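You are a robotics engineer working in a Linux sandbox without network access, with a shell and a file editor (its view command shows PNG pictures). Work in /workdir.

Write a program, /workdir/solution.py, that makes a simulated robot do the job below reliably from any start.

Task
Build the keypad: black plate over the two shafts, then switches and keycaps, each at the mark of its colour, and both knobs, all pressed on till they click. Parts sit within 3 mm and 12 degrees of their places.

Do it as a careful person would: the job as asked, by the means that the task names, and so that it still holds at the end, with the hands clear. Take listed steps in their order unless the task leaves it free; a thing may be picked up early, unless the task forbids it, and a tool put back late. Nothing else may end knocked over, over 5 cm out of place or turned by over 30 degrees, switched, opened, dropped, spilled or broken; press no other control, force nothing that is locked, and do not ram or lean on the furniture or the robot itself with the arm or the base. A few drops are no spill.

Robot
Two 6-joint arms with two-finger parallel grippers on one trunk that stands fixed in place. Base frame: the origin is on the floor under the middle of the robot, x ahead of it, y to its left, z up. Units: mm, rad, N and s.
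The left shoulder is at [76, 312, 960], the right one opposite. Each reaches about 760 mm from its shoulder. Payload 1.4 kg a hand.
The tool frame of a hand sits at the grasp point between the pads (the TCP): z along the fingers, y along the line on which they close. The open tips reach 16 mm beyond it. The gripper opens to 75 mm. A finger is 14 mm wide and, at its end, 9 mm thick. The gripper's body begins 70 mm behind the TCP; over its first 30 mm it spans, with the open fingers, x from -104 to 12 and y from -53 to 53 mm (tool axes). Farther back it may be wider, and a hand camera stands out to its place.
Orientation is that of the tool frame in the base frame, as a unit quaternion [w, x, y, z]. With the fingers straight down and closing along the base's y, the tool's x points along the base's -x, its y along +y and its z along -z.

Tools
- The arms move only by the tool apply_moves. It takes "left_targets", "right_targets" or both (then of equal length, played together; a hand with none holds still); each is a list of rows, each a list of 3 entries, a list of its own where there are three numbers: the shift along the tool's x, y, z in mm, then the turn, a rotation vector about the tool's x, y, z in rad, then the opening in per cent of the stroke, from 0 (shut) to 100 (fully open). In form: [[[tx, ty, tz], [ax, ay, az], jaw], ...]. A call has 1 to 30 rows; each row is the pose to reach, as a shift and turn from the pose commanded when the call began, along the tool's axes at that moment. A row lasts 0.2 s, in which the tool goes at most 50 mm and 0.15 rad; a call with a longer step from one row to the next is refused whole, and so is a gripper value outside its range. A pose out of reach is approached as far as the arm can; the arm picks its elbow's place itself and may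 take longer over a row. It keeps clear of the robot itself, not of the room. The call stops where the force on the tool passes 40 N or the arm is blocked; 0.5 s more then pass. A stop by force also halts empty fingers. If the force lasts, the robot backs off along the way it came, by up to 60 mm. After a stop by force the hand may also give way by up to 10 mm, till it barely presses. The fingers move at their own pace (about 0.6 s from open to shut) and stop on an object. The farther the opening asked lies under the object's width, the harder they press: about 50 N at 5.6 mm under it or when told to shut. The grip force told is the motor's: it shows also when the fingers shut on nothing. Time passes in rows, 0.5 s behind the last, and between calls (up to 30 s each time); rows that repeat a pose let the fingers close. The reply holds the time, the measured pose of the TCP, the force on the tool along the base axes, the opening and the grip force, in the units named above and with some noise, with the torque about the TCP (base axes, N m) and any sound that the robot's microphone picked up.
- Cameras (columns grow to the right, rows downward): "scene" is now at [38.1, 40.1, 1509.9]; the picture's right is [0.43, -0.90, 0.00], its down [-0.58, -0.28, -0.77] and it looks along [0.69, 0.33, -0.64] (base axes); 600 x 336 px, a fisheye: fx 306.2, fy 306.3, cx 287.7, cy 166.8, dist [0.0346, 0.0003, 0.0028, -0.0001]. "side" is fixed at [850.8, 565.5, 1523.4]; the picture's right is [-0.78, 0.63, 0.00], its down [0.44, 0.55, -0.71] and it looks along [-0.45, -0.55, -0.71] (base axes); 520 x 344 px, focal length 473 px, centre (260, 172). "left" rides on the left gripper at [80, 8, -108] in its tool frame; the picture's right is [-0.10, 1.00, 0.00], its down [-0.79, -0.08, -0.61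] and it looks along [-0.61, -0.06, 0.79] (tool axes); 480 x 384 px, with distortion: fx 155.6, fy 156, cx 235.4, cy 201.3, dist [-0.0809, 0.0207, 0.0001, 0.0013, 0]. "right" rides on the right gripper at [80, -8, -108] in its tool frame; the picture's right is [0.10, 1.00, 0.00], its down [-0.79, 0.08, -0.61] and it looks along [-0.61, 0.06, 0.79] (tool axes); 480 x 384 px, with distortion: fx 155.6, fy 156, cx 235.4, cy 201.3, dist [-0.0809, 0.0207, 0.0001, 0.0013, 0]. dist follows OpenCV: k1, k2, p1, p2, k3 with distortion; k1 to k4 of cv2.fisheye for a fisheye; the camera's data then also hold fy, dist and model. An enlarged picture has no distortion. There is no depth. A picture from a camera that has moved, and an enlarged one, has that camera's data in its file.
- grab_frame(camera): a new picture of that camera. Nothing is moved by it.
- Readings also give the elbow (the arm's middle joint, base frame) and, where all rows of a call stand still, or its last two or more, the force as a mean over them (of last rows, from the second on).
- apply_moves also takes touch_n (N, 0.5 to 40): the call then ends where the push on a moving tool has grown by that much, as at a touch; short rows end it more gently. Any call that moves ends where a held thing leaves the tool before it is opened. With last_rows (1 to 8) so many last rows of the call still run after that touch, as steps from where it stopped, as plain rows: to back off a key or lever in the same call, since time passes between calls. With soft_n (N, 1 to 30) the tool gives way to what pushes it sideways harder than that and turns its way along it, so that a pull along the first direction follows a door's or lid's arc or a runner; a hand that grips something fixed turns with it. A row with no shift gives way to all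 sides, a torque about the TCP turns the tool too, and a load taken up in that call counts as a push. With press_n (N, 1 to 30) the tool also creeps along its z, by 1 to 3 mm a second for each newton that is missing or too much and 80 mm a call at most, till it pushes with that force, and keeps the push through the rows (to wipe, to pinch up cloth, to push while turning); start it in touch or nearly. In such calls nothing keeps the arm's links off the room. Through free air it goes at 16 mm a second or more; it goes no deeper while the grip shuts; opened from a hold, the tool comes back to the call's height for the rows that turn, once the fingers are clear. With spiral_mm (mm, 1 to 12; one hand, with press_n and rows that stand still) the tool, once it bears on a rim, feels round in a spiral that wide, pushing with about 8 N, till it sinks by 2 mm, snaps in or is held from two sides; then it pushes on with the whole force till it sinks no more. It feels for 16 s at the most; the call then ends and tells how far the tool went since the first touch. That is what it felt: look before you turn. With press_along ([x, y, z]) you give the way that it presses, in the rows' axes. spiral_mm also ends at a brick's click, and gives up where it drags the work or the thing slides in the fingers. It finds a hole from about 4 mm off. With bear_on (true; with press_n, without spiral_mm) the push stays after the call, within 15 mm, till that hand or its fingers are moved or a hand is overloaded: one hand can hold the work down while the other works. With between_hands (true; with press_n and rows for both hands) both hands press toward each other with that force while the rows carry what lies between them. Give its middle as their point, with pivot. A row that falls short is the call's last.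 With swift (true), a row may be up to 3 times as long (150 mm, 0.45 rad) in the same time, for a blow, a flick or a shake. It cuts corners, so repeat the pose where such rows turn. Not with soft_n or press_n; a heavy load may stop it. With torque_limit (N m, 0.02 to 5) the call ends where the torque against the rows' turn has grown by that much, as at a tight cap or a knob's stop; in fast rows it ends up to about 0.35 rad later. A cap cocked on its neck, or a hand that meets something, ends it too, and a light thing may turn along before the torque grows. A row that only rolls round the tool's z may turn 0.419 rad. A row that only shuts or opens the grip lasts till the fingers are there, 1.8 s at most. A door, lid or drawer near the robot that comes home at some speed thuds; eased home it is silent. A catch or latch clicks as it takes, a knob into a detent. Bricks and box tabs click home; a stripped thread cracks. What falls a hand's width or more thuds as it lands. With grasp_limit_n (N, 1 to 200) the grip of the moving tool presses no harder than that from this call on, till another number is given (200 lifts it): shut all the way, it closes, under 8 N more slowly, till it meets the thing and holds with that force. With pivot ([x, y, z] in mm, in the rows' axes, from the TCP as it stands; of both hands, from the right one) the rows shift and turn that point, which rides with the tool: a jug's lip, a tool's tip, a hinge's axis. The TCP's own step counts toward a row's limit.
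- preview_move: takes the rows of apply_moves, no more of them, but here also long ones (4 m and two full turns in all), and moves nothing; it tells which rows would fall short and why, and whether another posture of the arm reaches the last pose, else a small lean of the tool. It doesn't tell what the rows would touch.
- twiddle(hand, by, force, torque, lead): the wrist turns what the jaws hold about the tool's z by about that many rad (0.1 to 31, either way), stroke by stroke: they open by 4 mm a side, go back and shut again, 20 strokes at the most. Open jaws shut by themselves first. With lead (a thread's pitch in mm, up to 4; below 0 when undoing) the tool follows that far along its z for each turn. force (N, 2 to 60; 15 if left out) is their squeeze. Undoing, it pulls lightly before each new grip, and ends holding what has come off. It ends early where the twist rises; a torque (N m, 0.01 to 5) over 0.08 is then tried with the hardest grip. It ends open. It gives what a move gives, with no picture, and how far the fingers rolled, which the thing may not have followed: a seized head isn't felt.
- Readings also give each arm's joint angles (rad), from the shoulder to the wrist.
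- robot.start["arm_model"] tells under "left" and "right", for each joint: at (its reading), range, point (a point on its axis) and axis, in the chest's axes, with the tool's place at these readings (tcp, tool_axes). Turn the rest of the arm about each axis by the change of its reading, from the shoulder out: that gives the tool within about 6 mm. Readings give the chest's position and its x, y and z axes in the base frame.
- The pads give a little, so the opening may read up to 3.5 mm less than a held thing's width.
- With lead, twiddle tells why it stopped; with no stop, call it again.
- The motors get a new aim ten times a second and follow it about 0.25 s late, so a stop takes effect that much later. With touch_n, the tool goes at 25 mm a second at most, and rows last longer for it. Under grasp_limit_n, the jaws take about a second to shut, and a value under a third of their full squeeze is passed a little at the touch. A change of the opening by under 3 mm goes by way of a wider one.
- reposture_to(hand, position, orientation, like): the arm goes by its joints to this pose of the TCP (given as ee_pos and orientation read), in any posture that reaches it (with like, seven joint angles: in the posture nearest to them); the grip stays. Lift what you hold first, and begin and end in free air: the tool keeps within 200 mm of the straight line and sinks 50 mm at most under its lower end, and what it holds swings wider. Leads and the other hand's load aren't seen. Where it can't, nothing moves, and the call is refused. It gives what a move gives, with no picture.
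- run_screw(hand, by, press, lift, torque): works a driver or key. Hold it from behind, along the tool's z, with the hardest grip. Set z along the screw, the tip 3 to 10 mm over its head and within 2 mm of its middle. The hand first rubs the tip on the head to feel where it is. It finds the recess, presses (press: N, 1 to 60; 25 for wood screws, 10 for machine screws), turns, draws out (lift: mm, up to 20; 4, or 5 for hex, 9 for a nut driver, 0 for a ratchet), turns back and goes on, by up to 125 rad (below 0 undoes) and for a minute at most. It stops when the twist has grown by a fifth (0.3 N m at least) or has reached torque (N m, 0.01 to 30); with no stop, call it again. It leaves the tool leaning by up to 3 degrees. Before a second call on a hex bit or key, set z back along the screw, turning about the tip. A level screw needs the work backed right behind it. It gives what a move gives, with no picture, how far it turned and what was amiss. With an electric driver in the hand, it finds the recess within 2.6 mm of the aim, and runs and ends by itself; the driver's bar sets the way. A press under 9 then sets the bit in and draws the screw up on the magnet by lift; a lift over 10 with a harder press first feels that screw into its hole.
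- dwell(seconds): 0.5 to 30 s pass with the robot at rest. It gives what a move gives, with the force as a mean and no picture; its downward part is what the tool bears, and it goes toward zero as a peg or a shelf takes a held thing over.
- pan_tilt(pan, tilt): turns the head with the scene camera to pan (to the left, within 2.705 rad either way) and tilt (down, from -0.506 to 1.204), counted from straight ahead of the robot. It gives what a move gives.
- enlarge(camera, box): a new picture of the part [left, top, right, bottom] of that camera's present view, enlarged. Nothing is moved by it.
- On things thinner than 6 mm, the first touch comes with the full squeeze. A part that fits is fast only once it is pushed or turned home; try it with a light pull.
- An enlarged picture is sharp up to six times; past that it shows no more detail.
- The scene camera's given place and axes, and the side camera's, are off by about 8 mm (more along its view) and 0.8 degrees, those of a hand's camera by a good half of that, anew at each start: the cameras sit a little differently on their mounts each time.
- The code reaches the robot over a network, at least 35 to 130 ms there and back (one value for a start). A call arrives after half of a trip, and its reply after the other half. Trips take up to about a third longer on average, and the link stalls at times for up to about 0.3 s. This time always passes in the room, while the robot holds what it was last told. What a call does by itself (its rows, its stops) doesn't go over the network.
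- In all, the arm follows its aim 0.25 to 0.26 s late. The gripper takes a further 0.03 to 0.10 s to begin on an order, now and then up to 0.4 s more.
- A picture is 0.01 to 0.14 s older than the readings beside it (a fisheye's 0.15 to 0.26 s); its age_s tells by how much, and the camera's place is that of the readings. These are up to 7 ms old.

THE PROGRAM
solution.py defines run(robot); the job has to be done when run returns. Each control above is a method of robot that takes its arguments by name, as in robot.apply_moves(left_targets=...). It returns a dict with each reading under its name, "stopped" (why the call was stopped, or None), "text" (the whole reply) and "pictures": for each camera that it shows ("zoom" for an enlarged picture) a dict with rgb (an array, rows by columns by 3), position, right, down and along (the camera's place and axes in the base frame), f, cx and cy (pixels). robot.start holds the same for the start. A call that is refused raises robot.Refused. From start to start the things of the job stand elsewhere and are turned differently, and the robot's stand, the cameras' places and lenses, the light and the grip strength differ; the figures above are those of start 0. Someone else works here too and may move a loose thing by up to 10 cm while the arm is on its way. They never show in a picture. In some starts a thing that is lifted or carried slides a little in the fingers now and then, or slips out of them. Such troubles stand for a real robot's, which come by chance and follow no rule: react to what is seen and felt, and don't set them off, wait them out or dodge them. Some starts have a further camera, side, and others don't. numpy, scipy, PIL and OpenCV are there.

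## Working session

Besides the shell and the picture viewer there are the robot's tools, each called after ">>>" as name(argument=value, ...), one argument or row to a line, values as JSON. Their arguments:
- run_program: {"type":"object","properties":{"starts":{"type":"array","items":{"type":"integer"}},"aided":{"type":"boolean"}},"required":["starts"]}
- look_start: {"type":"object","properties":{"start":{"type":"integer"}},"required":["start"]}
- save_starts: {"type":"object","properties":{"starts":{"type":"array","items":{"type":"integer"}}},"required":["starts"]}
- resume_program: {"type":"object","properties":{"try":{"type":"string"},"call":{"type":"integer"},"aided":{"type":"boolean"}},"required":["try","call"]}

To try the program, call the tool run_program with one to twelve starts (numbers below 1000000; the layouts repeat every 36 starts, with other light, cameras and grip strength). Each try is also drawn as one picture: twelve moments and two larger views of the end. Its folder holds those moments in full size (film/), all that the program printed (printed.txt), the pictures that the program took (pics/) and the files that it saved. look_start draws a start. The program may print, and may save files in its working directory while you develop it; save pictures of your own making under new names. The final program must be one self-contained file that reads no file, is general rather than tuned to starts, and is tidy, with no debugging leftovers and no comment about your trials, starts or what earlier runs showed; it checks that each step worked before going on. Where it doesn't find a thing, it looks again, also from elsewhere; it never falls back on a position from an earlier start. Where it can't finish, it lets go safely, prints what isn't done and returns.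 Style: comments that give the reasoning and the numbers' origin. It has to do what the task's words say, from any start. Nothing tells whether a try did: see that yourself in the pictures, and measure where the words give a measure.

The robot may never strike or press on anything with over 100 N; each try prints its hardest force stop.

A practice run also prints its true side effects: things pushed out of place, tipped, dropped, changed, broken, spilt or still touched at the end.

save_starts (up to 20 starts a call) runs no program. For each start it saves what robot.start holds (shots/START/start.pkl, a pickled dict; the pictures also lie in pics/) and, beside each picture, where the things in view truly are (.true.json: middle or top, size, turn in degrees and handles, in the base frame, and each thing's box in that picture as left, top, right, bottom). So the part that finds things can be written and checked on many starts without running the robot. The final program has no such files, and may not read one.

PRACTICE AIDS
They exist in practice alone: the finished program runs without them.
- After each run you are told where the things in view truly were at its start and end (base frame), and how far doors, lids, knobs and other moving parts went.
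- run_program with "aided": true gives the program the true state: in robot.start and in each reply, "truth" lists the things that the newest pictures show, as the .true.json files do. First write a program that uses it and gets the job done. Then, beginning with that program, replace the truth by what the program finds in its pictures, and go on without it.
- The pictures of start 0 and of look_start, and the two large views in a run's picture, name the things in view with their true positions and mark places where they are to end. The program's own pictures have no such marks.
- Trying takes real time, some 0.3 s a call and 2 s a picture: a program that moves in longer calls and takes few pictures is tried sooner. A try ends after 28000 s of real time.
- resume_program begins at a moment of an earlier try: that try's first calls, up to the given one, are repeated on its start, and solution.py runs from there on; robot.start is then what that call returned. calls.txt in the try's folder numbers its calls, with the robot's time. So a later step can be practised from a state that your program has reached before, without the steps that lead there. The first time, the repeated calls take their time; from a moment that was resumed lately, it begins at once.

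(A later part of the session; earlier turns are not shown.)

```bash
cd /workdir && cat src/d_arm.py src/e_survey.py
```

```text
# ------------------------------------------------------------------ the arms

def camera_pose(picture):
    pose = shift(*picture["position"])
    axes = np.array([picture["right"], picture["down"], picture["along"]]).T
    pose[:3, :3] = Rotation.from_matrix(axes).as_matrix()
    return pose


def box_round(lens, local):
    """The box of a hand camera's picture that holds these points (camera's frame), up to the
    sharp six times enlarged."""
    local = np.array(local, float)
    local[:, 2] = np.maximum(local[:, 2], 0.4 * np.hypot(local[:, 0], local[:, 1]))
    matrix = np.array([[lens["f"], 0, lens["cx"]], [0, lens["fy"], lens["cy"]], [0, 0, 1]])
    pixels = cv2.projectPoints(local[None], np.zeros(3), np.zeros(3), matrix, np.array(lens["dist"], float))[0]
    size = np.array(lens["rgb"].shape[1::-1], float)
    pixels = pixels.reshape(-1, 2).clip(0, size)
    half = size / 2 * np.clip((np.ptp(pixels, axis=0) / size).max(), 1 / 6, 1)
    middle = np.clip((pixels.min(0) + pixels.max(0)) / 2, half, size - half)
    return [int(round(value)) for value in (*(middle - half), *(middle + half))]


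def hand_pose(position, heading, tilt):
    """Fingers down but leaning by tilt toward heading, closing level; the camera trails."""
    return upright(position, heading) @ turn("y", np.pi - tilt)


def heading_of(hand):
    return yaw_of(hand) + np.pi


def tilt_of(hand):
    return np.arctan2(-hand[2, 0], -hand[2, 2])


class Arm:
    """One arm. Its poses are true ones: the read pose, put right by the joints' offsets."""

    # Lengths and ranges from robot.start["arm_model"]: azimuth, shoulder, elbow (0 is
    # straight), pitch, yaw, roll. The azimuth is kept to the front and the arm's own side.
    UPPER, FORE, WRIST, BEND = 264.0, 252.3, 73.6, 0.2402
    LOW = np.array([-1.9, -1.536, 0.0, -1.536, -1.536, -2.059])
    HIGH = np.array([1.9, 2.059, 2.814, 1.536, 1.536, 2.059])
    TO_TCP = shift(44, 0, 166.6)
    STROKE = 75.0
    # The joints' springs in N mm/rad, from the torque read against their lag under a push.
    STIFFNESS = np.array([80, 90, 80, 20, 20, 20]) * 1e3

    def __init__(self, robot, hand):
        self.robot, self.hand = robot, hand
        self.side = 1 if hand == "left" else -1
        self.root = np.array(robot.start["chest position"]) + (60, 300 * self.side, 0)
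        self.offsets = np.zeros(6)
        self.jaw = self.STROKE
        self.calibrated = False
        self.clicks = self.pops = 0
        self.aim = None
        self.note(robot.start)
        self.lens = robot.start["pictures"][hand]
        self.given_mount = self.mount = inverse(self.read) @ camera_pose(self.lens)

    def note(self, reply):
        w, x, y, z = reply[f"{self.hand}_orientation"]
        self.read = shift(*reply[f"{self.hand}_ee_pos"])
        self.read[:3, :3] = Rotation.from_quat([x, y, z, w]).as_matrix()
        self.opening = reply[f"{self.hand}_grip_width"]
        self.push = reply[f"{self.hand}_wrist_force"][2]
        self.force = np.r_[reply[f"{self.hand}_wrist_force"], reply[f"{self.hand}_wrist_torque"]]  # DBG
        return reply

    def call(self, control, **arguments):
        try:
            reply = control(**arguments)
        except self.robot.Refused as refusal:
            raise Setback(f"a call was refused: {refusal}") from refusal
        # A part snaps as it catches, and pops if it is pulled off again.
        heard = str(reply.get("heard"))
        self.pops += heard.count("pop")
        self.clicks += heard.count("snap") + heard.count("click") - heard.count("pop")
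        if reply.get("heard") and "pictures" in reply and "zoom" in (reply["pictures"] or {}): log("HEARD in look", heard)  # DBG
        return reply

    def forward(self, joints):
        azimuth, shoulder, elbow, pitch, yaw, roll = joints
        return (upright(self.root, azimuth) @ shift(20) @ turn("y", shoulder) @ shift(z=self.UPPER)
                @ turn("y", elbow) @ shift(z=self.FORE) @ turn("y", pitch + self.BEND)
                @ shift(z=self.WRIST) @ turn("x", -yaw) @ turn("z", roll) @ self.TO_TCP)

    def solve(self, pose):
        """The joint angles for a pose, and how many mm the arm is short of full stretch."""
        wrist = pose[:3, 3] - pose[:3, :3] @ self.TO_TCP[:3, 3] - self.root
        azimuth = np.arctan2(wrist[1], wrist[0])
        axes = turn("z", -azimuth)[:3, :3] @ pose[:3, :3]
        slope = np.arctan2(axes[0, 2], axes[2, 2]) % (2 * np.pi)
        out = np.hypot(wrist[0], wrist[1]) - 20 - self.WRIST * np.sin(slope)
        high = wrist[2] - self.WRIST * np.cos(slope)
        span = np.hypot(out, high)
        elbow = np.arccos(np.clip((span ** 2 - self.UPPER ** 2 - self.FORE ** 2)
                                  / (2 * self.UPPER * self.FORE), -1, 1))
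        shoulder = np.arctan2(out, high) - np.arctan2(self.FORE * np.sin(elbow),
                                                      self.UPPER + self.FORE * np.cos(elbow))
        joints = [azimuth, shoulder, elbow, slope - shoulder - elbow - self.BEND,
                  np.arcsin(np.clip(axes[1, 2], -1, 1)), np.arctan2(axes[1, 0], axes[1, 1])]
        return np.array(joints), self.UPPER + self.FORE - span

    def strain(self, pose):
        """A cost for a pose near the arm's limits; infinite beyond them. The command has to lie
        up to 10 mm and 3 degrees past the pose, to make up for sag and friction."""
        joints, slack = self.solve(pose)
        joints -= self.offsets
        room = np.delete(np.minimum(joints - self.LOW, self.HIGH - joints), 2).min()
        room = min(room, self.HIGH[2] - joints[2])
        if slack < 4 or room < 0.05:
            return np.inf
        return 2 * ramp(slack, 25, 4) ** 2 + ramp(room, 0.2, 0.05) ** 2

    def within_reach(self, pose, margin=14):
        """The pose, or one near it: margin mm short of a straight arm, with all joints in range."""
        for _ in range(3):
            lacking = max(0, margin - self.solve(pose)[1])
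            pose = shift(*lacking * unit((self.root - pose[:3, 3]) * (1, 1, 0))) @ pose
        joints = self.solve(pose)[0] - self.offsets
        return self.forward(joints.clip(self.LOW + 0.04, self.HIGH - 0.04) + self.offsets)

    def offset(self, pose, offsets):
        joints = self.solve(pose)[0]
        return self.forward(joints + offsets) @ inverse(self.forward(joints)) @ pose

    @property
    def pose(self):
        return self.offset(self.read, self.offsets)

    @property
    def aimed(self):
        return self.pose if self.aim is None else self.offset(self.aim, self.offsets)

    def as_read(self, pose):
        """What the motors will read at a true pose; the second pass takes out the first's error."""
        read = self.offset(pose, -self.offsets)
        return read @ inverse(self.offset(read, self.offsets)) @ pose

    def send(self, steps):
        rows = [[step[3:].tolist(), step[:3].tolist(), 100 * self.jaw / self.STROKE] for step in steps]
        reply = self.note(self.call(self.robot.apply_moves, **{f"{self.hand}_targets": rows}))
        log("  call", self.hand, len(rows), "at", self.pose[:3, 3], "F", np.array(reply[f"{self.hand}_wrist_force"]), self.opening, remarks(reply), end="")  # DBG
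        return reply

    def follow(self, poses, jaw=None, pressing=False):
        """Runs through the poses, a row each. The rows count from the commanded pose, but are
        reckoned from the read one: so every call also makes up for the sag that has built up.
        While the tool bears on something they are reckoned from the aim, lest the push build up.
        False if a row was out of reach, which ends the move."""
        self.jaw = self.jaw if jaw is None else float(np.clip(jaw, 0, self.STROKE))
        origin, reads = self.read if self.aim is None else self.aim, [self.as_read(pose) for pose in poses]
        self.aim = None
        for first in range(0, len(reads), 30):
            rows = reads[first:first + 30]
            reply = self.send([to_vector(inverse(origin) @ read) for read in rows])
            origin = rows[-1]
            log("     miss", pv(shift(*(self.read[:3, 3] - origin[:3, 3])) @ from_vector(np.r_[to_vector(inverse(origin) @ self.read)[:3], 0, 0, 0])))  # DBG
            if pressing: keep("press", (self.hand, origin, self.read, self.force))  # DBG
            if reply["stopped"]:
                raise Setback(f"the {self.hand} arm stopped: {reply['stopped']}")
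            if "out of reach" in reply["text"]:
                return False
        # In free air, friction shows as a push of 4 N at the most.
        blocked = self.push > 5 and self.read[2, 3] > origin[2, 3] + 1
        self.aim = origin if pressing or blocked else None
        return True

    def line(self, goal, pace=30.0, jaw=None):
        """A straight move at pace mm a row, and one more row to settle."""
        self.follow([*straight(self.aimed, goal, pace), goal], jaw)

    def press(self, goal, force):
        """Goes gently to goal, and aims past it as far as it takes to push down with this force.
        Aiming straight down would also shove outward, as shoulder and elbow give way."""
        joints = self.solve(goal)[0]
        levers = np.array([self.forward(joints + 1e-3 * step)[2, 3] - goal[2, 3] for step in np.eye(6)]) / 1e-3
        aim = self.forward(joints - force * levers / self.STIFFNESS)
        lead = straight(self.pose, goal, 3) if self.aim is None else [self.aimed]
        self.follow([*lead, *straight(lead[-1], aim, 4), aim], pressing=True)

    def feel(self, goal):
        """Lowers the hand to a touch near goal: till it pushes, or 5 mm more bring it no lower."""
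        for depth in range(4, 30, 5):
            before = self.pose[2, 3]
            self.press(shift(z=-depth) @ goal, 0.5)
            if self.push > 8 or depth > 4 and self.pose[2, 3] > before - 1:
                return self.ease()
        raise Setback(f"the {self.hand} hand finds nothing under it")

    def drag(self, way):
        """Slides the tool level, keeping its push. The first 2 mm only take up the friction."""
        goal = shift(*way + 2 * unit(way)) @ self.aimed
        self.follow([*straight(self.aimed, goal, 1), goal], pressing=True)

    def ease(self):
        """Takes the push back without moving: a sideways pull of a few N levers a keycap off."""
        self.line(shift(z=-1) @ self.pose, 8)

    def swing(self, start, goal):
        """Poses from start to goal by even turns of the joints, which stay in range that way.
        Where that would dip under the straight line, they are raised to it."""
        first, last = self.solve(self.as_read(start))[0], self.solve(self.as_read(goal))[0]
        for count in itertools.count(2):
            poses = []
            for part in np.linspace(0, 1, count + 1):
                eased = part - 0.5 * np.sin(2 * np.pi * part) / (2 * np.pi)
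                pose = self.forward(first + eased * (last - first) + self.offsets)
                pose[2, 3] = max(pose[2, 3], start[2, 3] + eased * (goal[2, 3] - start[2, 3]))
                poses.append(self.within_reach(pose, 4))
            poses[0], poses[-1] = start, goal
            steps = np.array([to_vector(inverse(a) @ b) for a, b in zip(poses, poses[1:])])
            # A row may go 50 mm and 0.15 rad.
            if np.linalg.norm(steps[:, 3:], axis=1).max() < 44 and np.linalg.norm(steps[:, :3], axis=1).max() < 0.135:
                return poses[1:]

    def grip(self, jaw):
        """Moves the fingers alone. The least shift in the rows would jolt the joints."""
        self.jaw = float(np.clip(jaw, 0, self.STROKE))
        self.send([np.zeros(6)] * 4)

    def look(self, points):
        """A view from the hand's camera that holds these points."""
        local = carry(inverse(self.pose @ self.mount), points)
        picture = self.call(self.robot.enlarge, camera=self.hand, box=box_round(self.lens, local))["pictures"]["zoom"]
        # The arm has gone on settling since its last reply.
        self.read = camera_pose(picture) @ inverse(self.given_mount)
        return View(picture, self.pose @ self.mount)

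    def fingers(self):
        return finger_shape(self.opening), self.pose

    def see_fingertips(self):
        """The camera's place on the gripper as the open fingertips show it: (share, mount)."""
        view = self.look(carry(self.pose, box_corners((2, -55, -19), (8, 55, 18))))
        tips, share = track(finger_shape(self.STROKE), self.pose, [view], [],
                            (0.002, 0.002, 0.008, 6, 6, 6), (9, 5, 2, 1, 0.6))
        log("tips", pv(inverse(self.pose) @ tips), share, sketch(view, finger_shape(75), tips, sc=1))  # DBG
        return share, inverse(tips) @ view.pose

    def fit_offsets(self, sights, known, doubt):
        """Fits the joints' offsets to sights of the case: (read pose, case in the camera's frame).
        Gives the case's pose, a small turn for the camera's mount, and the worst miss in mm."""
        def misses(x):
            case, tweak = upright(x[6:9], x[9]), from_vector(np.r_[x[10:], 0, 0, 0])
            return np.array([to_vector(inverse(case) @ self.offset(read, x[:6]) @ tweak @ self.mount @ seen)
                             for read, seen in sights])

        # A sight is good to 0.3 degrees and, as the arm bends, to 1.5 mm. The shoulder and elbow
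        # read within a degree, the wrist within three, and the mount is turned by half a degree.
        expected = np.r_[np.zeros(6), known[:3, 3], yaw_of(known), 0, 0, 0]
        spread = np.r_[0.01, 0.015, 0.015, 0.05, 0.05, 0.05, doubt, doubt, doubt, doubt / 500, 0.008, 0.008, 0.008]
        x = least_squares(lambda x: np.r_[(misses(x) / np.repeat((0.005, 1.5), 3)).ravel(), (x - expected) / spread],
                          expected, x_scale=spread).x
        self.offsets = x[:6]
        log("cal", x[:6] / DEG, x[6:9], x[9] / DEG, x[10:] / DEG, abs(misses(x)[:, 3:]).max(), abs(misses(x)[:, :3]).max() / DEG)  # DBG
        return upright(x[6:9], x[9]), from_vector(np.r_[x[10:], 0, 0, 0]), abs(misses(x)[:, 3:]).max()


# ------------------------------------------------------------------ finding the things

def join(pictures):
    """One view straight down from the head, out of its enlarged pictures (1.3 px a mm)."""
    pose = shift(*pictures[0]["position"]) @ turn("z", -np.pi / 2) @ turn("x", np.pi)
    size, whole = (2000, 1060), {"f": 950.0, "cx": 1000.0, "cy": 1120.0}
    total, weight = 0.0, 1e-6

    def matrix(lens):
        return np.array([[lens["f"], 0, lens["cx"] - 0.5], [0, lens["f"], lens["cy"] - 0.5], [0, 0, 1]])

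    for picture in pictures:
        warp = matrix(picture) @ camera_pose(picture)[:3, :3].T @ pose[:3, :3] @ np.linalg.inv(matrix(whole))
        rows, columns = (np.minimum(np.arange(n), np.arange(n)[::-1]) for n in picture["rgb"].shape[:2])
        layers = np.dstack([picture["rgb"], np.minimum.outer(rows, columns)]).astype(np.float32)
        layers = cv2.warpPerspective(layers, warp, size, flags=cv2.INTER_CUBIC | cv2.WARP_INVERSE_MAP)
        inside = layers[..., 3:].clip(0)
        total, weight = total + layers[..., :3] * inside, weight + inside
    return View({**whole, "rgb": (total / weight).clip(0, 255)}, pose)


def fit_case(view, order, guess, others, lean=0.02):
    """The marks first, since no other edge can be taken for theirs; then the whole outline.
    Where the hand hides most of the marks, the outline alone does better."""
    spread = (lean, lean, 0.05, 8, 8, 8)
    pose, _ = track(case_shape(order, True), guess, [view], others, spread, (9, 5, 2.5))
    fit = track(case_shape(order), pose, [view], others, spread, (2.5, 1.2, 0.6))
    for start in (guess, pose):
        if fit[1] < 0.97:
            other = track(case_shape(order), start, [view], others, spread, (5, 4, 2.5, 1.2, 0.6))
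            fit = max(fit, other, key=lambda option: option[1])
    return fit


def find_case(view, z, orders, others=(), lean=0.02):
    """The case's pose and the order of its marks, or None. Any two patches may be marks; their
    spacing gives the distance, so z need only be near. Rows of four and three are tried first."""
    patches = {colour: [blob[:3, 3] for blob in view.blobs(colour, z, 40, 520)] for colour in COLOURS}
    guesses = []
    for order, (i, j) in itertools.product(orders, itertools.combinations(range(4), 2)):
        for first, second in itertools.product(patches[order[i]], patches[order[j]]):
            way = (second - first) / (SOCKET_X[j] - SOCKET_X[i])
            scale = np.linalg.norm(way)
            if 0.7 < scale < 1.4:
                count = sum(any(np.linalg.norm(first + way * (x - SOCKET_X[i]) - patch) < 5
                                for patch in patches[colour]) for x, colour in zip(SOCKET_X, order))
                pose = upright(view.eye + (first - view.eye) / scale, np.arctan2(way[1], way[0]))
                guesses.append((count + (j - i) / 4, order, pose @ shift(-SOCKET_X[i], -MARK_Y)))
    fits = [(*fit_case(view, order, pose, others, lean), order)
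            for _, order, pose in sorted(guesses, key=lambda guess: -guess[0])[:4]]
    pose, share, order = max(fits, key=lambda fit: fit[1], default=(None, 0, None))
    return (pose, order) if share > 0.75 else None


def recognise(view, part, blob, level, others, play=3.0):
    """Fits a part that stands upright, about level high, to a patch of its paint.
    Gives the best pose and the share of the outline that bears it out."""
    point = view.at_height(blob[:3, 3], level + part.middle) - part.middle * UP
    spread = (0.01, 0.01, 0.3, 6, 6, play)
    yaws = yaw_of(blob) + np.array([0, 30, 60] if part.turns == 4 else [0]) * DEG
    reaches = (8, 5, 3) if part.kind == "plate" else (3, 2)
    fits = [track(part.shape, upright(point, yaw), [view], others, spread, reaches) for yaw in yaws]
    pose, _ = max(fits, key=lambda fit: fit[1])
    pose, share = track(part.shape, pose, [view], others, spread, (1.5, 1, 0.6))
    if part.kind == "knob":
        # A ring has the same rim, but not the same middle.
        share *= 0.4 + 0.6 * view.painted(carry(pose, circle(2, part.middle, 8)), "pale")
    return pose, share


def patches_of(view, part, level):
    least, most = (3000, 9000) if part.kind == "plate" else (90, 750)
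    return view.blobs(part.paint, level + part.middle, least, most)
```

>>> run_program(
  starts=[34,6,2,0],
  aided=true,
)

```text
start 34: the program ran to its end; ended at 928 s after 648 calls; force stops 0; side effects: none; picture: runs/021_start34/film.png
truly, at the start (base frame, mm): keypad case middle [382.0, 433.0, 778.0], turned -82.0 degrees; black switch plate middle [221.0, 381.0, 774.0], turned -89.0 degrees; red key switch middle [378.0, 597.0, 771.0], turned -66.0 degrees; yellow key switch middle [289.0, 495.0, 771.0], turned 98.0 degrees; green key switch middle [306.0, 592.0, 771.0], turned -100.0 degrees; blue key switch middle [213.0, 574.0, 771.0], turned -95.0 degrees; red keycap middle [293.0, 245.0, 765.0], turned -121.0 degrees; yellow keycap middle [418.0, 241.0, 765.0], turned -129.0 degrees; green keycap middle [341.0, 221.0, 765.0], turned -58.0 degrees; blue keycap middle [226.0, 125.0, 765.0], turned -71.0 degrees; silver knob middle [372.0, 267.0, 768.0], turned -137.0 degrees; silver knob middle [458.0, 131.0, 768.0], turned -115.0 degrees; plate rest middle [221.0, 381.0, 766.0], turned -89.0 degrees; folded glasses middle [478.0, 420.0, 781.0], turned -86.0 degrees; power bank middle [565.0, 320.0, 772.0], turned -90.0 degrees; glasses case middle [530.0, 600.0, 780.0], turned -80.0 degrees
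truly, at the end (base frame, mm): keypad case middle [383.0, 433.0, 778.0], turned -82.0 degrees; black switch plate middle [390.0, 434.0, 782.0], turned 98.0 degrees; red key switch middle [384.0, 475.0, 788.0], turned -81.0 degrees; yellow key switch middle [388.0, 448.0, 788.0], turned -173.0 degrees; green key switch middle [392.0, 420.0, 788.0], turned 98.0 degrees; blue key switch middle [396.0, 392.0, 788.0], turned -172.0 degrees; red keycap middle [384.0, 475.0, 800.0], turned -82.0 degrees; yellow keycap middle [388.0, 448.0, 800.0], turned 7.0 degrees; green keycap middle [392.0, 420.0, 800.0], turned -172.0 degrees; blue keycap middle [396.0, 392.0, 800.0], turned -172.0 degrees; silver knob middle [379.0, 509.0, 793.0], turned -93.0 degrees; silver knob middle [401.0, 359.0, 793.0], turned -84.0 degrees; plate rest middle [221.0, 381.0, 766.0], turned -89.0 degrees; folded glasses middle [478.0, 420.0, 781.0], turned -86.0 degrees
truly, parts that move: trackpad slides from 0 (shut) to 1 (open) mm: -0 at the start, -0 to -0 on the way, -0 at the end
Setback: the blue keycap does not sit in its place.
Setback: the blue keycap is nowhere to be seen.
Setback: the blue keycap is nowhere to be seen.
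Setback: the blue keycap is nowhere to be seen.
Setback: the blue keycap is nowhere to be seen.
Not done: blue keycap.

start 6: the program ran to its end; ended at 1458 s after 1098 calls; force stops 0; side effects: none; picture: runs/021_start6/film.png
truly, at the start (base frame, mm): keypad case middle [510.0, 69.0, 778.0], turned -82.0 degrees; black switch plate middle [393.0, 59.0, 774.0], turned -107.0 degrees; red key switch middle [566.0, 200.0, 771.0], turned 35.0 degrees; yellow key switch middle [455.0, 225.0, 771.0], turned -38.0 degrees; green key switch middle [403.0, 194.0, 771.0], turned -41.0 degrees; blue key switch middle [366.0, 232.0, 771.0], turned -24.0 degrees; red keycap middle [373.0, -124.0, 765.0], turned -90.0 degrees; yellow keycap middle [363.0, -79.0, 765.0], turned -63.0 degrees; green keycap middle [532.0, -101.0, 765.0], turned -97.0 degrees; blue keycap middle [367.0, -228.0, 765.0], turned 169.0 degrees; silver knob middle [622.0, -122.0, 768.0], turned 2.0 degrees; silver knob middle [639.0, -181.0, 768.0], turned -5.0 degrees; plate rest middle [393.0, 59.0, 766.0], turned -107.0 degrees; folded glasses middle [628.0, 70.0, 781.0], turned -86.0 degrees; glasses case middle [680.0, 250.0, 780.0], turned -80.0 degrees
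truly, at the end (base frame, mm): keypad case middle [510.0, 70.0, 778.0], turned -82.0 degrees; black switch plate middle [517.0, 71.0, 782.0], turned -82.0 degrees; red key switch middle [511.0, 112.0, 788.0], turned 98.0 degrees; yellow key switch middle [515.0, 85.0, 788.0], turned -172.0 degrees; green key switch middle [519.0, 57.0, 788.0], turned -172.0 degrees; blue key switch middle [523.0, 29.0, 788.0], turned -81.0 degrees; red keycap middle [511.0, 112.0, 800.0], turned -82.0 degrees; yellow keycap middle [515.0, 85.0, 800.0], turned 9.0 degrees; green keycap middle [519.0, 57.0, 800.0], turned 98.0 degrees; blue keycap middle [523.0, 29.0, 800.0], turned 7.0 degrees; silver knob middle [506.0, 146.0, 793.0], turned -65.0 degrees; silver knob middle [528.0, -5.0, 793.0], turned 49.0 degrees
Setback: the fingers do not get round the red switch.
Setback: the green switch was lost from sight.
Setback: the blue switch does not go on.
Setback: the green keycap does not go on.
The keypad is built.

start 2: the program ran to its end; ended at 375 s after 310 calls; force stops 0; side effects: none; picture: runs/021_start2/film.png
truly, at the start (base frame, mm): keypad case middle [310.0, 396.0, 778.0], turned 103.0 degrees; black switch plate middle [188.0, 405.0, 774.0], turned -89.0 degrees; red key switch middle [326.0, 528.0, 771.0], turned 127.0 degrees; yellow key switch middle [259.0, 577.0, 771.0], turned -67.0 degrees; green key switch middle [188.0, 548.0, 771.0], turned 59.0 degrees; blue key switch middle [203.0, 610.0, 771.0], turned 63.0 degrees; red keycap middle [222.0, 279.0, 765.0], turned -79.0 degrees; yellow keycap middle [392.0, 305.0, 765.0], turned 125.0 degrees; green keycap middle [295.0, 150.0, 765.0], turned 62.0 degrees; blue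 keycap middle [246.0, 151.0, 765.0], turned -99.0 degrees; silver knob middle [358.0, 229.0, 768.0], turned -93.0 degrees; silver knob middle [449.0, 182.0, 768.0], turned 60.0 degrees; plate rest middle [188.0, 405.0, 766.0], turned -89.0 degrees; folded glasses middle [428.0, 420.0, 781.0], turned -86.0 degrees; power bank middle [515.0, 320.0, 772.0], turned -90.0 degrees; green stylus middle [385.0, -300.0, 830.0], turned -90.0 degrees
truly, at the end (base frame, mm): keypad case middle [310.0, 396.0, 778.0], turned 103.0 degrees; black switch plate middle [188.0, 405.0, 774.0], turned -89.0 degrees; red key switch middle [326.0, 528.0, 771.0], turned 127.0 degrees; yellow key switch middle [259.0, 577.0, 771.0], turned -67.0 degrees; green key switch middle [188.0, 548.0, 771.0], turned 59.0 degrees; blue key switch middle [203.0, 610.0, 771.0], turned 63.0 degrees; red keycap middle [222.0, 279.0, 765.0], turned -79.0 degrees; yellow keycap middle [392.0, 305.0, 765.0], turned 125.0 degrees; green keycap middle [295.0, 150.0, 765.0], turned 62.0 degrees; blue keycap middle [246.0, 151.0, 765.0], turned -99.0 degrees; silver knob middle [358.0, 229.0, 768.0], turned -93.0 degrees; silver knob middle [449.0, 182.0, 768.0], turned 60.0 degrees; plate rest middle [188.0, 405.0, 766.0], turned -89.0 degrees; folded glasses middle [428.0, 420.0, 781.0], turned -86.0 degrees; glasses case middle [480.0, 600.0, 780.0], turned -80.0 degrees; green stylus middle [385.0, -300.0, 830.0], turned -90.0 degrees
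Setback: the fingers do not get round the plate.
Setback: the fingers do not get round the plate.
Setback: the fingers do not get round the plate.
Setback: the fingers do not get round the plate.
Setback: the fingers do not get round the plate.
Setback: the fingers do not get round the plate.
Setback: the fingers do not get round the plate.
Setback: the fingers do not get round the plate.
Setback: the fingers do not get round the plate.
Setback: the fingers do not get round the plate.
Not done: plate, red switch, yellow switch, green switch, blue switch, red keycap, yellow keycap, green keycap, blue keycap, knob, knob.

start 0: the program ran to its end; ended at 1154 s after 799 calls; force stops 0; side effects: none; picture: runs/021_start0/film.png
truly, at the start (base frame, mm): keypad case middle [586.0, 129.0, 778.0], turned -88.0 degrees; black switch plate middle [435.0, 64.0, 774.0], turned -98.0 degrees; red key switch middle [487.0, 219.0, 771.0], turned 105.0 degrees; yellow key switch middle [516.0, 176.0, 771.0], turned -143.0 degrees; green key switch middle [442.0, 195.0, 771.0], turned -37.0 degrees; blue key switch middle [519.0, 290.0, 771.0], turned 125.0 degrees; red keycap middle [439.0, -148.0, 765.0], turned 131.0 degrees; yellow keycap middle [503.0, 18.0, 765.0], turned 168.0 degrees; green keycap middle [540.0, -179.0, 765.0], turned -52.0 degrees; blue keycap middle [536.0, -30.0, 765.0], turned -82.0 degrees; silver knob middle [605.0, -14.0, 768.0], turned -108.0 degrees; silver knob middle [494.0, -64.0, 768.0], turned -87.0 degrees; plate rest middle [435.0, 64.0, 766.0], turned -98.0 degrees
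truly, at the end (base frame, mm): keypad case middle [585.0, 129.0, 778.0], turned -88.0 degrees; black switch plate middle [592.0, 129.0, 782.0], turned -88.0 degrees; red key switch middle [590.0, 171.0, 788.0], turned -179.0 degrees; yellow key switch middle [591.0, 143.0, 788.0], turned -178.0 degrees; green key switch middle [592.0, 115.0, 788.0], turned -88.0 degrees; blue key switch middle [593.0, 87.0, 788.0], turned -178.0 degrees; red keycap middle [590.0, 171.0, 800.0], turned -180.0 degrees; yellow keycap middle [591.0, 143.0, 800.0], turned 173.0 degrees; green keycap middle [592.0, 115.0, 800.0], turned 3.0 degrees; blue keycap middle [641.0, 112.0, 765.0], turned 62.0 degrees; silver knob middle [594.0, 53.0, 793.0], turned -135.0 degrees; silver knob middle [589.0, 205.0, 793.0], turned -103.0 degrees
Setback: the left arm stopped: stopped in row 4 (left hand): the held thing left the tool; the commanded pose is now the measured one.
Setback: the blue keycap was lost from sight.
Setback: the blue keycap was lost from sight.
Setback: the blue keycap was lost from sight.
Setback: the blue keycap was lost from sight.
Setback: the blue keycap was lost from sight.
Setback: the blue keycap was lost from sight.
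Setback: the blue keycap was lost from sight.
Setback: the blue keycap was lost from sight.
Setback: the blue keycap was lost from sight.
Not done: blue keycap.
```

```bash
cd /workdir && cat dev/lg.sh; cat dev/dbg.py | head -120; grep -nE "SETBACK|^plan|HEARD" runs/021_start34/log.txt | cut -c1-200
```

```text
#!/bin/bash
# lg.sh run from-regex to-regex [nth]
awk -v a="$2" -v b="$3" -v n="${4:-1}" '$0~a{if(!f&&++c==n)f=1} f{print} f&&$0~b&&++k>0{exit}' /workdir/runs/$1/log.txt | sed -e 's/np.float64//g' -e 's/  */ /g' -e 's/\[ /[/g' -e 's/ \]/]/g' | cut -c1-${W:-150}


import pickle, time
np.set_printoptions(precision=2, suppress=True, linewidth=200)
_count = {"n": 0, "img": 0}
def log(*a, end="\n"):
    if not a[0].startswith("     miss") and _count.get("open"): print(file=open("log.txt", "a"))
    _count["open"] = end == ""
    a = [round(float(x), 2) if isinstance(x, (float, np.floating)) else x for x in a]
    print(*a, end=end, file=open("log.txt", "a"))
def remarks(r):
    print(r["text"], "\n", file=open("texts.txt", "a"))
    ex = {a: b for a, b in r.items() if not any(a.endswith(e) for e in ("_pos", "orientation", "_force", "torque", "width", "angles", "elbow", "position", "axes", "tilt", "truth", "pictures", "text", "clock", "mean force", "z of")) and b is not None}
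    return f"t={r['clock']} " + (str(ex) if ex else "")
def pv(T):
    v = to_vector(T); return f"{v[3:]} {v[:3] / DEG}"
def sketch(view, shape, pose, others=(), txt="", sc=1):
    im = cv2.resize(view.rgb.clip(0, 255).astype(np.uint8)[..., ::-1], None, fx=sc, fy=sc, interpolation=cv2.INTER_CUBIC); im = (255 * (im / 255) ** .75).astype(np.uint8)
    P, N, S, D = find_edges(shape, pose, view, others, .7)
    W = carry(pose, P); m = ((W - view.eye) * N).sum(1)
    for w, n, mm, d in zip(W, N, m, D):
        u = (view.pixels(w) + .5) * sc; cv2.circle(im, tuple(u.astype(int).tolist()), 1, (255, 255, 0), -1)
        if d > .3:
            u = (view.pixels(w - n * mm) + .5) * sc; cv2.circle(im, tuple(u.astype(int).tolist()), 1, (255, 0, 255) if abs(mm) > .3 else (0, 255, 0), -1)
    cv2.putText(im, txt, (2, 14), 0, .55, (255, 255, 255), 1)
    _count["img"] += 1
    cv2.imwrite("fit_%03d.jpg" % _count["img"], im)
    return _count["img"]
def keep(name, x):
    with open(name + ".pkl", "ab") as f: pickle.dump(x, f)
def show_map(bench, view):
    im = view.rgb.clip(0, 255).astype(np.uint8)[..., ::-1].copy()
    m = bench.clutter[1] < -1.5; im[m] = im[m] // 2 + np.array([100, 0, 100], np.uint8)
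    for p in bench.parts:
        if p.pose is not None and not p.home:
            u = view.pixels(p.pose[:3, 3]).astype(int).tolist(); cv2.putText(im, p.name, (u[0] + 12, u[1]), 0, .6, (255, 255, 255), 1); cv2.circle(im, tuple(u), 2, (0, 255, 255), -1)
    _count["img"] += 1
    cv2.imwrite("fit_%03d.jpg" % _count["img"], im[100:, 100:-100]); log("map", _count["img"])

def _named(make):
    def made(*a):
        shape = make(*a); shape.made = (make.__name__, a); return shape
    return made
case_shape, plate_shape, switch_shape, keycap_shape, knob_shape, finger_shape = map(_named, (case_shape, plate_shape, switch_shape, keycap_shape, knob_shape, finger_shape))
_view_init = View.__init__
def _init(self, picture, pose):
    _view_init(self, picture, pose); self.picture = picture
View.__init__ = _init
def dump(name, view, shape, guess, others):
    p = view.picture
    keep("views", dict(n=_count["img"], name=name, jpg=cv2.imencode(".jpg", p["rgb"][..., ::-1], [1, 97, cv2.IMWRITE_JPEG_SAMPLING_FACTOR, cv2.IMWRITE_JPEG_SAMPLING_FACTOR_444])[1], f=p["f"], cx=p["cx"], cy=p["cy"], pose=view.pose, shape=shape.made, guess=guess, others=[(s.made, T) for s, T in others]))
    return ""
40:plan plate left 8.0 2.39 seat 0.52 [0. 0. 0.] [0. 0. 0.]
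172:plan red switch left 15.0 0.02 seat 0.01 [-42.    0.   -2.5] [ 0.  0. 90.]
210:plan yellow switch left 15.0 0.02 seat 0.01 [-14.    0.   -2.5] [  0.   0. 180.]
248:plan green switch left 8.0 0.04 seat 0.02 [14.   0.  -2.5] [0. 0. 0.]
335:plan blue switch left 15.0 0.03 seat 0.01 [42.   0.  -2.5] [0. 0. 0.]
373:plan red keycap left 15.0 0.58 seat 0.56 [-42.    0.   14.5] [  0.   0. 180.]
414:plan yellow keycap left 15.0 0.57 seat 0.56 [-14.    0.   14.5] [  0.   0. 180.]
462:plan green keycap left 8.0 0.59 seat 0.57 [14.   0.  14.5] [0. 0. 0.]
504:plan blue keycap left -10.0 1.98 seat 1.26 [42.   0.  14.5] [0. 0. 0.]
549:plan knob left 15.0 0.02 seat 0.01 [-76.   0.   5.] [ 0.  0. 30.]
592:plan knob left 15.0 0.02 seat 0.01 [76.  0.  5.] [0. 0. 0.]
661:SETBACK the blue keycap does not sit in its place
691:SETBACK the blue keycap is nowhere to be seen
720:SETBACK the blue keycap is nowhere to be seen
749:SETBACK the blue keycap is nowhere to be seen
778:SETBACK the blue keycap is nowhere to be seen
```

```bash
cd /workdir && sed -n 272,312p src/h_work.py; cat src/c_vision.py
```

```text
            point = above.at_height(carry(spotted, (0, 0, part.middle)), level + part.middle)
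            return upright(point - part.middle * UP, yaw_of(spotted))

        def error(guess, spread):
            pose, share, _ = self.see_part(arm, part, guess, (0.01, 0.01, 0.1, *spread), (5, 3, 1.5, 0.6),
                                           self.bench.scenery(part))
            if share < 0.3:
                raise Setback(f"the {part.name} was lost from sight")
            part.pose = part.nearest(level_off(pose), part.pose)
            log("  take error", (inverse(upright(arm.pose[:3, 3], yaw_of(arm.pose))) @ part.pose @ grip)[:3, 3])  # DBG
            return (inverse(upright(arm.pose[:3, 3], yaw_of(arm.pose))) @ part.pose @ grip)[:3, 3]

        # Keycaps and knobs mirror the wood, so that their size tells their distance to 4 mm only.
        # The fingertips feel for the table, on which the line of sight then places them.
        by_touch = part.kind in ("keycap", "knob")
        guess, spread = spotted, (3, 3, 3)
        if spotted[2, 3] < self.bench.level + (10 if by_touch else -8):
            part.pose = guess = standing_on(self.bench.level)
            spread = (3, 3, 1)
        for height in (22, 15, 15):
            arm.line(arm.within_reach(shift(z=height) @ part.pose @ grip, 4), 10)
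            if abs(error(guess, spread)[1]) < 2.5:
                break
        if by_touch:
            arm.line(arm.within_reach(shift(z=4 - part.low) @ part.pose @ grip, 4), 5)
            arm.feel(shift(z=-part.low) @ part.pose @ grip)
            level = carry(arm.pose, [(PAD_HALF, 0, PAD_END), (-PAD_HALF, 0, PAD_END)])[:, 2].min()
            log("  felt", level, "seen", spotted[2, 3], "bench", self.bench.level)  # DBG
            part.pose = guess = standing_on(level)
            spread = (1.5, 1.5, 0.2)
        # A switch must be held clear of the plate that it sinks into; a knob is high enough for more.
        bounds = np.array([1.8, 2.0, {"keycap": 1.5, "knob": 2.5}.get(part.kind, 1.0)])
        for attempt in range(5):
            if attempt or part.kind != "keycap":
                arm.line(arm.within_reach(part.pose @ grip, 4), 5)
            if (abs(error(guess, spread)) < bounds * (1 + 0.25 * attempt)).all():
                return
        raise Setback(f"the fingers do not get round the {part.name}")

    def see_load(self):
        """Measures the part in the fingers. Its distance is known best from how it was gripped,

# ------------------------------------------------------------------ pictures

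def ramp(values, low, high):
    return np.clip((values - low) / (high - low), 0, 1)


def likeness(rgb, paint):
    """How much colours look like a paint; it falls by about 1 across that paint's edge."""
    rgb = np.asarray(rgb, np.float32)
    if paint == "any":
        return 2 * np.log(rgb.mean(-1).clip(0) + 15)
    if paint == "pale":
        # Wood and the four colours all lack one primary, white and steel do not.
        return 1.2 * np.log(rgb.min(-1).clip(0) + 15)
    if paint == "dark":
        # Low for black and for its grey sheen, high for wood even in shadow, and for white.
        return -1.5 * np.log((rgb[..., 0] - 0.6 * rgb[..., 2]).clip(0) + 12)
    hsv = cv2.cvtColor(rgb.reshape(-1, 1, 3).clip(0, 255) / 255, cv2.COLOR_RGB2HSV).reshape(rgb.shape)
    hue, saturation = (hsv[..., 0] + 60) % 360 - 60, hsv[..., 1]
    # Hue outlasts shade and glare. The wood's is 25 to 31 degrees and the warm-lit white's
    # saturation up to 0.32, which sets the bounds for red and yellow.
    rise, fall, least = {"red": ((-30, -15), (19, 12), 0.35), "yellow": ((30, 38), (75, 62), 0.35),
                         "green": ((60, 85), (185, 165), 0.15), "blue": ((180, 200), (270, 250), 0.1)}[paint]
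    return (ramp(hue, *rise) * ramp(hue, *fall) * ramp(saturation, least, least + 0.15)
            * ramp(hsv[..., 2], 0.04, 0.1))


class View:
    """An enlarged (so undistorted) picture and the pose of its camera."""

    def __init__(self, picture, pose):
        self.rgb = cv2.GaussianBlur(picture["rgb"].astype(np.float32), (0, 0), 0.6)
        self.focal = picture["f"]
        self.centre = np.array([picture["cx"], picture["cy"]]) - 0.5
        self.size = np.array(self.rgb.shape[1::-1])
        self.pose = pose
        self.mask = functools.cache(self.paint_mask)

    @property
    def eye(self):
        return self.pose[:3, 3]

    def pixels(self, points):
        local = carry(inverse(self.pose), points)
        return local[..., :2] / np.maximum(local[..., 2:], 1) * self.focal + self.centre

    def shows(self, points, border=0):
        pixels = self.pixels(points)
        return ((pixels >= border) & (pixels <= self.size - 1 - border)).all(-1)

    def on_level(self, pixels, z):
        """Where the rays through these pixels meet the level plane at height z."""
        flat = (np.asarray(pixels, float) - self.centre) / self.focal
        rays = np.concatenate([flat, np.ones(flat.shape[:-1] + (1,))], -1) @ self.pose[:3, :3].T
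        return self.eye + rays * (z - self.eye[2]) / np.minimum(rays[..., 2:], -1e-3)

    def at_height(self, points, z):
        """The points at height z that are seen in line with these."""
        return self.on_level(self.pixels(points), z)

    def colours(self, pixels):
        return np.stack([map_coordinates(self.rgb[..., k], [pixels[..., 1], pixels[..., 0]],
                                         order=1, mode="nearest") for k in range(3)], -1)

    def paint_mask(self, paint):
        if paint in COLOURS:
            return likeness(self.rgb, paint) > 0.6
        # White, steel and black are greys, with a saturation under 0.48; wood's is over 0.55.
        brightest = self.rgb.max(-1)
        grey = (self.rgb.min(-1) > 0.52 * brightest) & ~self.mask("blue") & ~self.mask("green")
        if paint == "pale":
            return grey & (brightest > 0.55 * np.percentile(brightest[::4, ::4], 75))
        return grey & (brightest < 125)

    def painted(self, points, paint):
        """The share of these points at which the picture shows that paint."""
        columns, rows = self.pixels(points).round().astype(int).clip(0, self.size - 1).T
        return self.mask(paint)[rows, columns].mean()

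    def blobs(self, paint, z, least, most):
        """The patches of a paint that span least to most mm2 at height z: their middles,
        with x along their length."""
        mask = cv2.morphologyEx(self.mask(paint).astype(np.uint8), cv2.MORPH_OPEN, np.ones((3, 3)))
        found = []
        for contour in cv2.findContours(mask, cv2.RETR_LIST, cv2.CHAIN_APPROX_SIMPLE)[0]:
            hull = cv2.convexHull(contour)
            moments = cv2.moments(hull)
            if moments["m00"] < 12 or cv2.contourArea(contour, oriented=True) > 0:
                continue
            point = self.on_level(np.array([moments["m10"], moments["m01"]]) / moments["m00"], z)
            sight = point - self.eye
            depth = sight @ self.pose[:3, 2]
            pixel_area = (depth / self.focal) ** 2 * depth / np.linalg.norm(sight)
            if least < (moments["m00"] + cv2.arcLength(hull, True) / 2) * pixel_area < most:
                centre, sides, angle = cv2.minAreaRect(self.on_level(hull, z)[:, 0, :2].astype(np.float32))
                if max(sides) > 100:
                    # Perspective draws a long patch's centroid toward the camera.
                    point[:2] = centre
                found.append(upright(point, (angle + 90 * (sides[1] > sides[0])) * DEG))
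        return found


def crossings(planes, starts, ways):
    """The stretch (first, last) of each line start + t * way that lies in a convex block."""
    heights = starts @ planes[:, :3].T + planes[:, 3]
    slopes = ways @ planes[:, :3].T
    times = -heights / np.where(abs(slopes) < 1e-9, 1e-9, slopes)
    entering = slopes < -1e-9
    return np.where(entering, times, -np.inf).max(1), np.where(entering, np.inf, times).min(1)


def in_sight(points, eye, others):
    """Which of the points none of the other shapes hides."""
    clear = np.ones(len(points), bool)
    for shape, pose in others:
        starts = carry(inverse(pose), points)
        ways = unit(carry(inverse(pose), eye) - starts)
        for planes in shape.blocks:
            enter, leave = crossings(planes, starts, ways)
            clear &= leave < np.maximum(enter, 1.0)
    return clear


def outline(shape, pose, view, others):
    """The shape's edge points that the view should show, and the outward direction at each."""
    points, tangents, first, second, paints, owners = shape.edges
    eye = carry(inverse(pose), view.eye)
    sights = unit(eye - points)
    chosen = np.flatnonzero((((sights * first).sum(1) > 0) != ((sights * second).sum(1) > 0))
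                            & view.shows(carry(pose, points), 4))
    outward = unit(np.cross(tangents[chosen], sights[chosen]))
    outward *= np.sign((outward * (first + second)[chosen]).sum(1))[:, None]
    clear = np.ones(len(chosen), bool)
    for other, other_pose in [(shape, pose), *others]:
        relative = inverse(other_pose) @ pose
        for side in (-0.7, 0.7):
            starts = carry(relative, points[chosen] + side * outward)
            ways = unit(carry(relative, eye) - starts)
            for k, (planes, paint) in enumerate(zip(other.blocks, other.paints)):
                enter, leave = crossings(planes, starts, ways)
                hit = (enter < leave) & ~((other_pose is pose) & (owners[chosen] == k))
                # Hidden behind that block, or lost against it for having the same paint.
                clear &= ~(hit & ((leave > 1.0) | ((side > 0) & (paints[chosen] == paint))))
    return chosen[clear], outward[clear]


def find_edges(shape, pose, view, others, reach):
    """Seeks each outline point's edge within reach (mm) across it.

    Gives the points (shape's frame), the normals of the planes through the camera and the
    edges found (base frame), each point's mm per pixel, and how distinct its edge is."""
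    chosen, outward = outline(shape, pose, view, others)
    points, tangents, paints = shape.edges[0][chosen], shape.edges[1][chosen], shape.edges[4][chosen]
    if not len(chosen):
        return points, points, np.zeros(0), np.zeros(0)
    pixels = view.pixels(carry(pose, points))
    along = unit(view.pixels(carry(pose, points + 0.1 * tangents)) - pixels)
    across = along[:, ::-1] * (1, -1)
    across *= np.sign((across * (view.pixels(carry(pose, points + 0.1 * outward)) - pixels)).sum(1))[:, None]
    scales = (carry(pose, points) - view.eye) @ view.pose[:3, 2] / view.focal
    limits = np.maximum(reach / scales, 2.0)
    steps = np.arange(-np.ceil(limits.max()) - 4, np.ceil(limits.max()) + 4.1, 0.5)
    lines = pixels[:, None] + across[:, None] * steps[:, None]
    profiles = np.mean([view.colours(lines + k * along[:, None]) for k in (-1.5, 0, 1.5)], 0)
    likes = np.zeros(profiles.shape[:2])
    for paint in set(paints):
        likes[paints == paint] = likeness(profiles[paints == paint], paint)
    falls, middles = likes[:, 4:-12] - likes[:, 12:-4], steps[8:-8]
    falls[paints == "any"] = abs(falls[paints == "any"])
    if shape.glossy:
        # A face that mirrors something loses its paint; then any sharp change counts, but less.
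        logs = np.log(profiles.clip(0) + 15)
        change = np.linalg.norm(logs[:, 4:-12] - logs[:, 12:-4], axis=-1)
        falls = np.where(falls > -0.2, np.maximum(falls, 0.55 * np.tanh(1.8 * change - 0.15)), falls)
    nearness = 1 - 0.4 * (middles / limits[:, None]) ** 2
    best = np.where(nearness >= 0.6, np.tanh(1.3 * falls) * nearness, -9).argmax(1)
    rows = np.arange(len(best))[:, None]
    # The edge lies where the colour changes fastest; that is free of the paints' thresholds.
    window = best[:, None] + 8 + np.arange(-4, 5)
    contrast = unit(profiles[rows, window[:, :1] - 1] - profiles[rows, window[:, -1:] + 1])
    slopes = ((profiles[rows, window - 1] - profiles[rows, window + 1]) * contrast).sum(-1)
    weights = (slopes - 0.5 * slopes.max(1, keepdims=True)).clip(1e-6)
    found = pixels + across * ((steps[window] * weights).sum(1) / weights.sum(1))[:, None]
    rays = np.c_[(found - view.centre) / view.focal, np.ones(len(found))]
    normals = unit(np.cross(rays, np.c_[along, np.zeros(len(found))])) @ view.pose[:3, :3].T
    return points, normals, scales, ramp(falls[rows[:, 0], best], 0.12, 0.45)


def track(shape, guess, views, others, spread, reaches):
    """Fits a shape's pose to the views' edges, searching ever more narrowly.

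    spread is how far the guess may be off (three turns, three shifts, in the shape's frame).
    Gives the pose and the share of the outline that then lies on edges."""
    pose, share = guess, 0.0
    stiffness = 1 / np.asarray(spread, float) ** 2
    for reach in reaches:
        found = [find_edges(shape, pose, view, others, reach) for view in views]
        points, normals, scales, distinct = (np.concatenate(column) for column in zip(*found))
        if len(points) < 8:
            return pose, 0.0
        eyes = np.concatenate([np.tile(view.eye, (len(edges[0]), 1)) for view, edges in zip(views, found)])
        # Neighbouring points err alike, so each is trusted to 0.25 mm or a pixel only.
        noise = np.hypot(0.25, scales)
        for _ in range(5):
            misses = ((carry(pose, points) - eyes) * normals).sum(1)
            local = normals @ pose[:3, :3]
            slopes = np.c_[np.cross(points, local), local]
            weights = distinct / noise ** 2 / (1 + (misses / np.maximum(reach / 3, 0.7 * scales)) ** 2)
            step = np.linalg.solve(slopes.T * weights @ slopes + np.diag(stiffness),
                                   -slopes.T @ (weights * misses) - stiffness * to_vector(inverse(guess) @ pose))
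            pose = pose @ from_vector(step)
        share = np.mean(distinct * (abs(misses) < np.maximum(0.35, scales)))
    return pose, share
```

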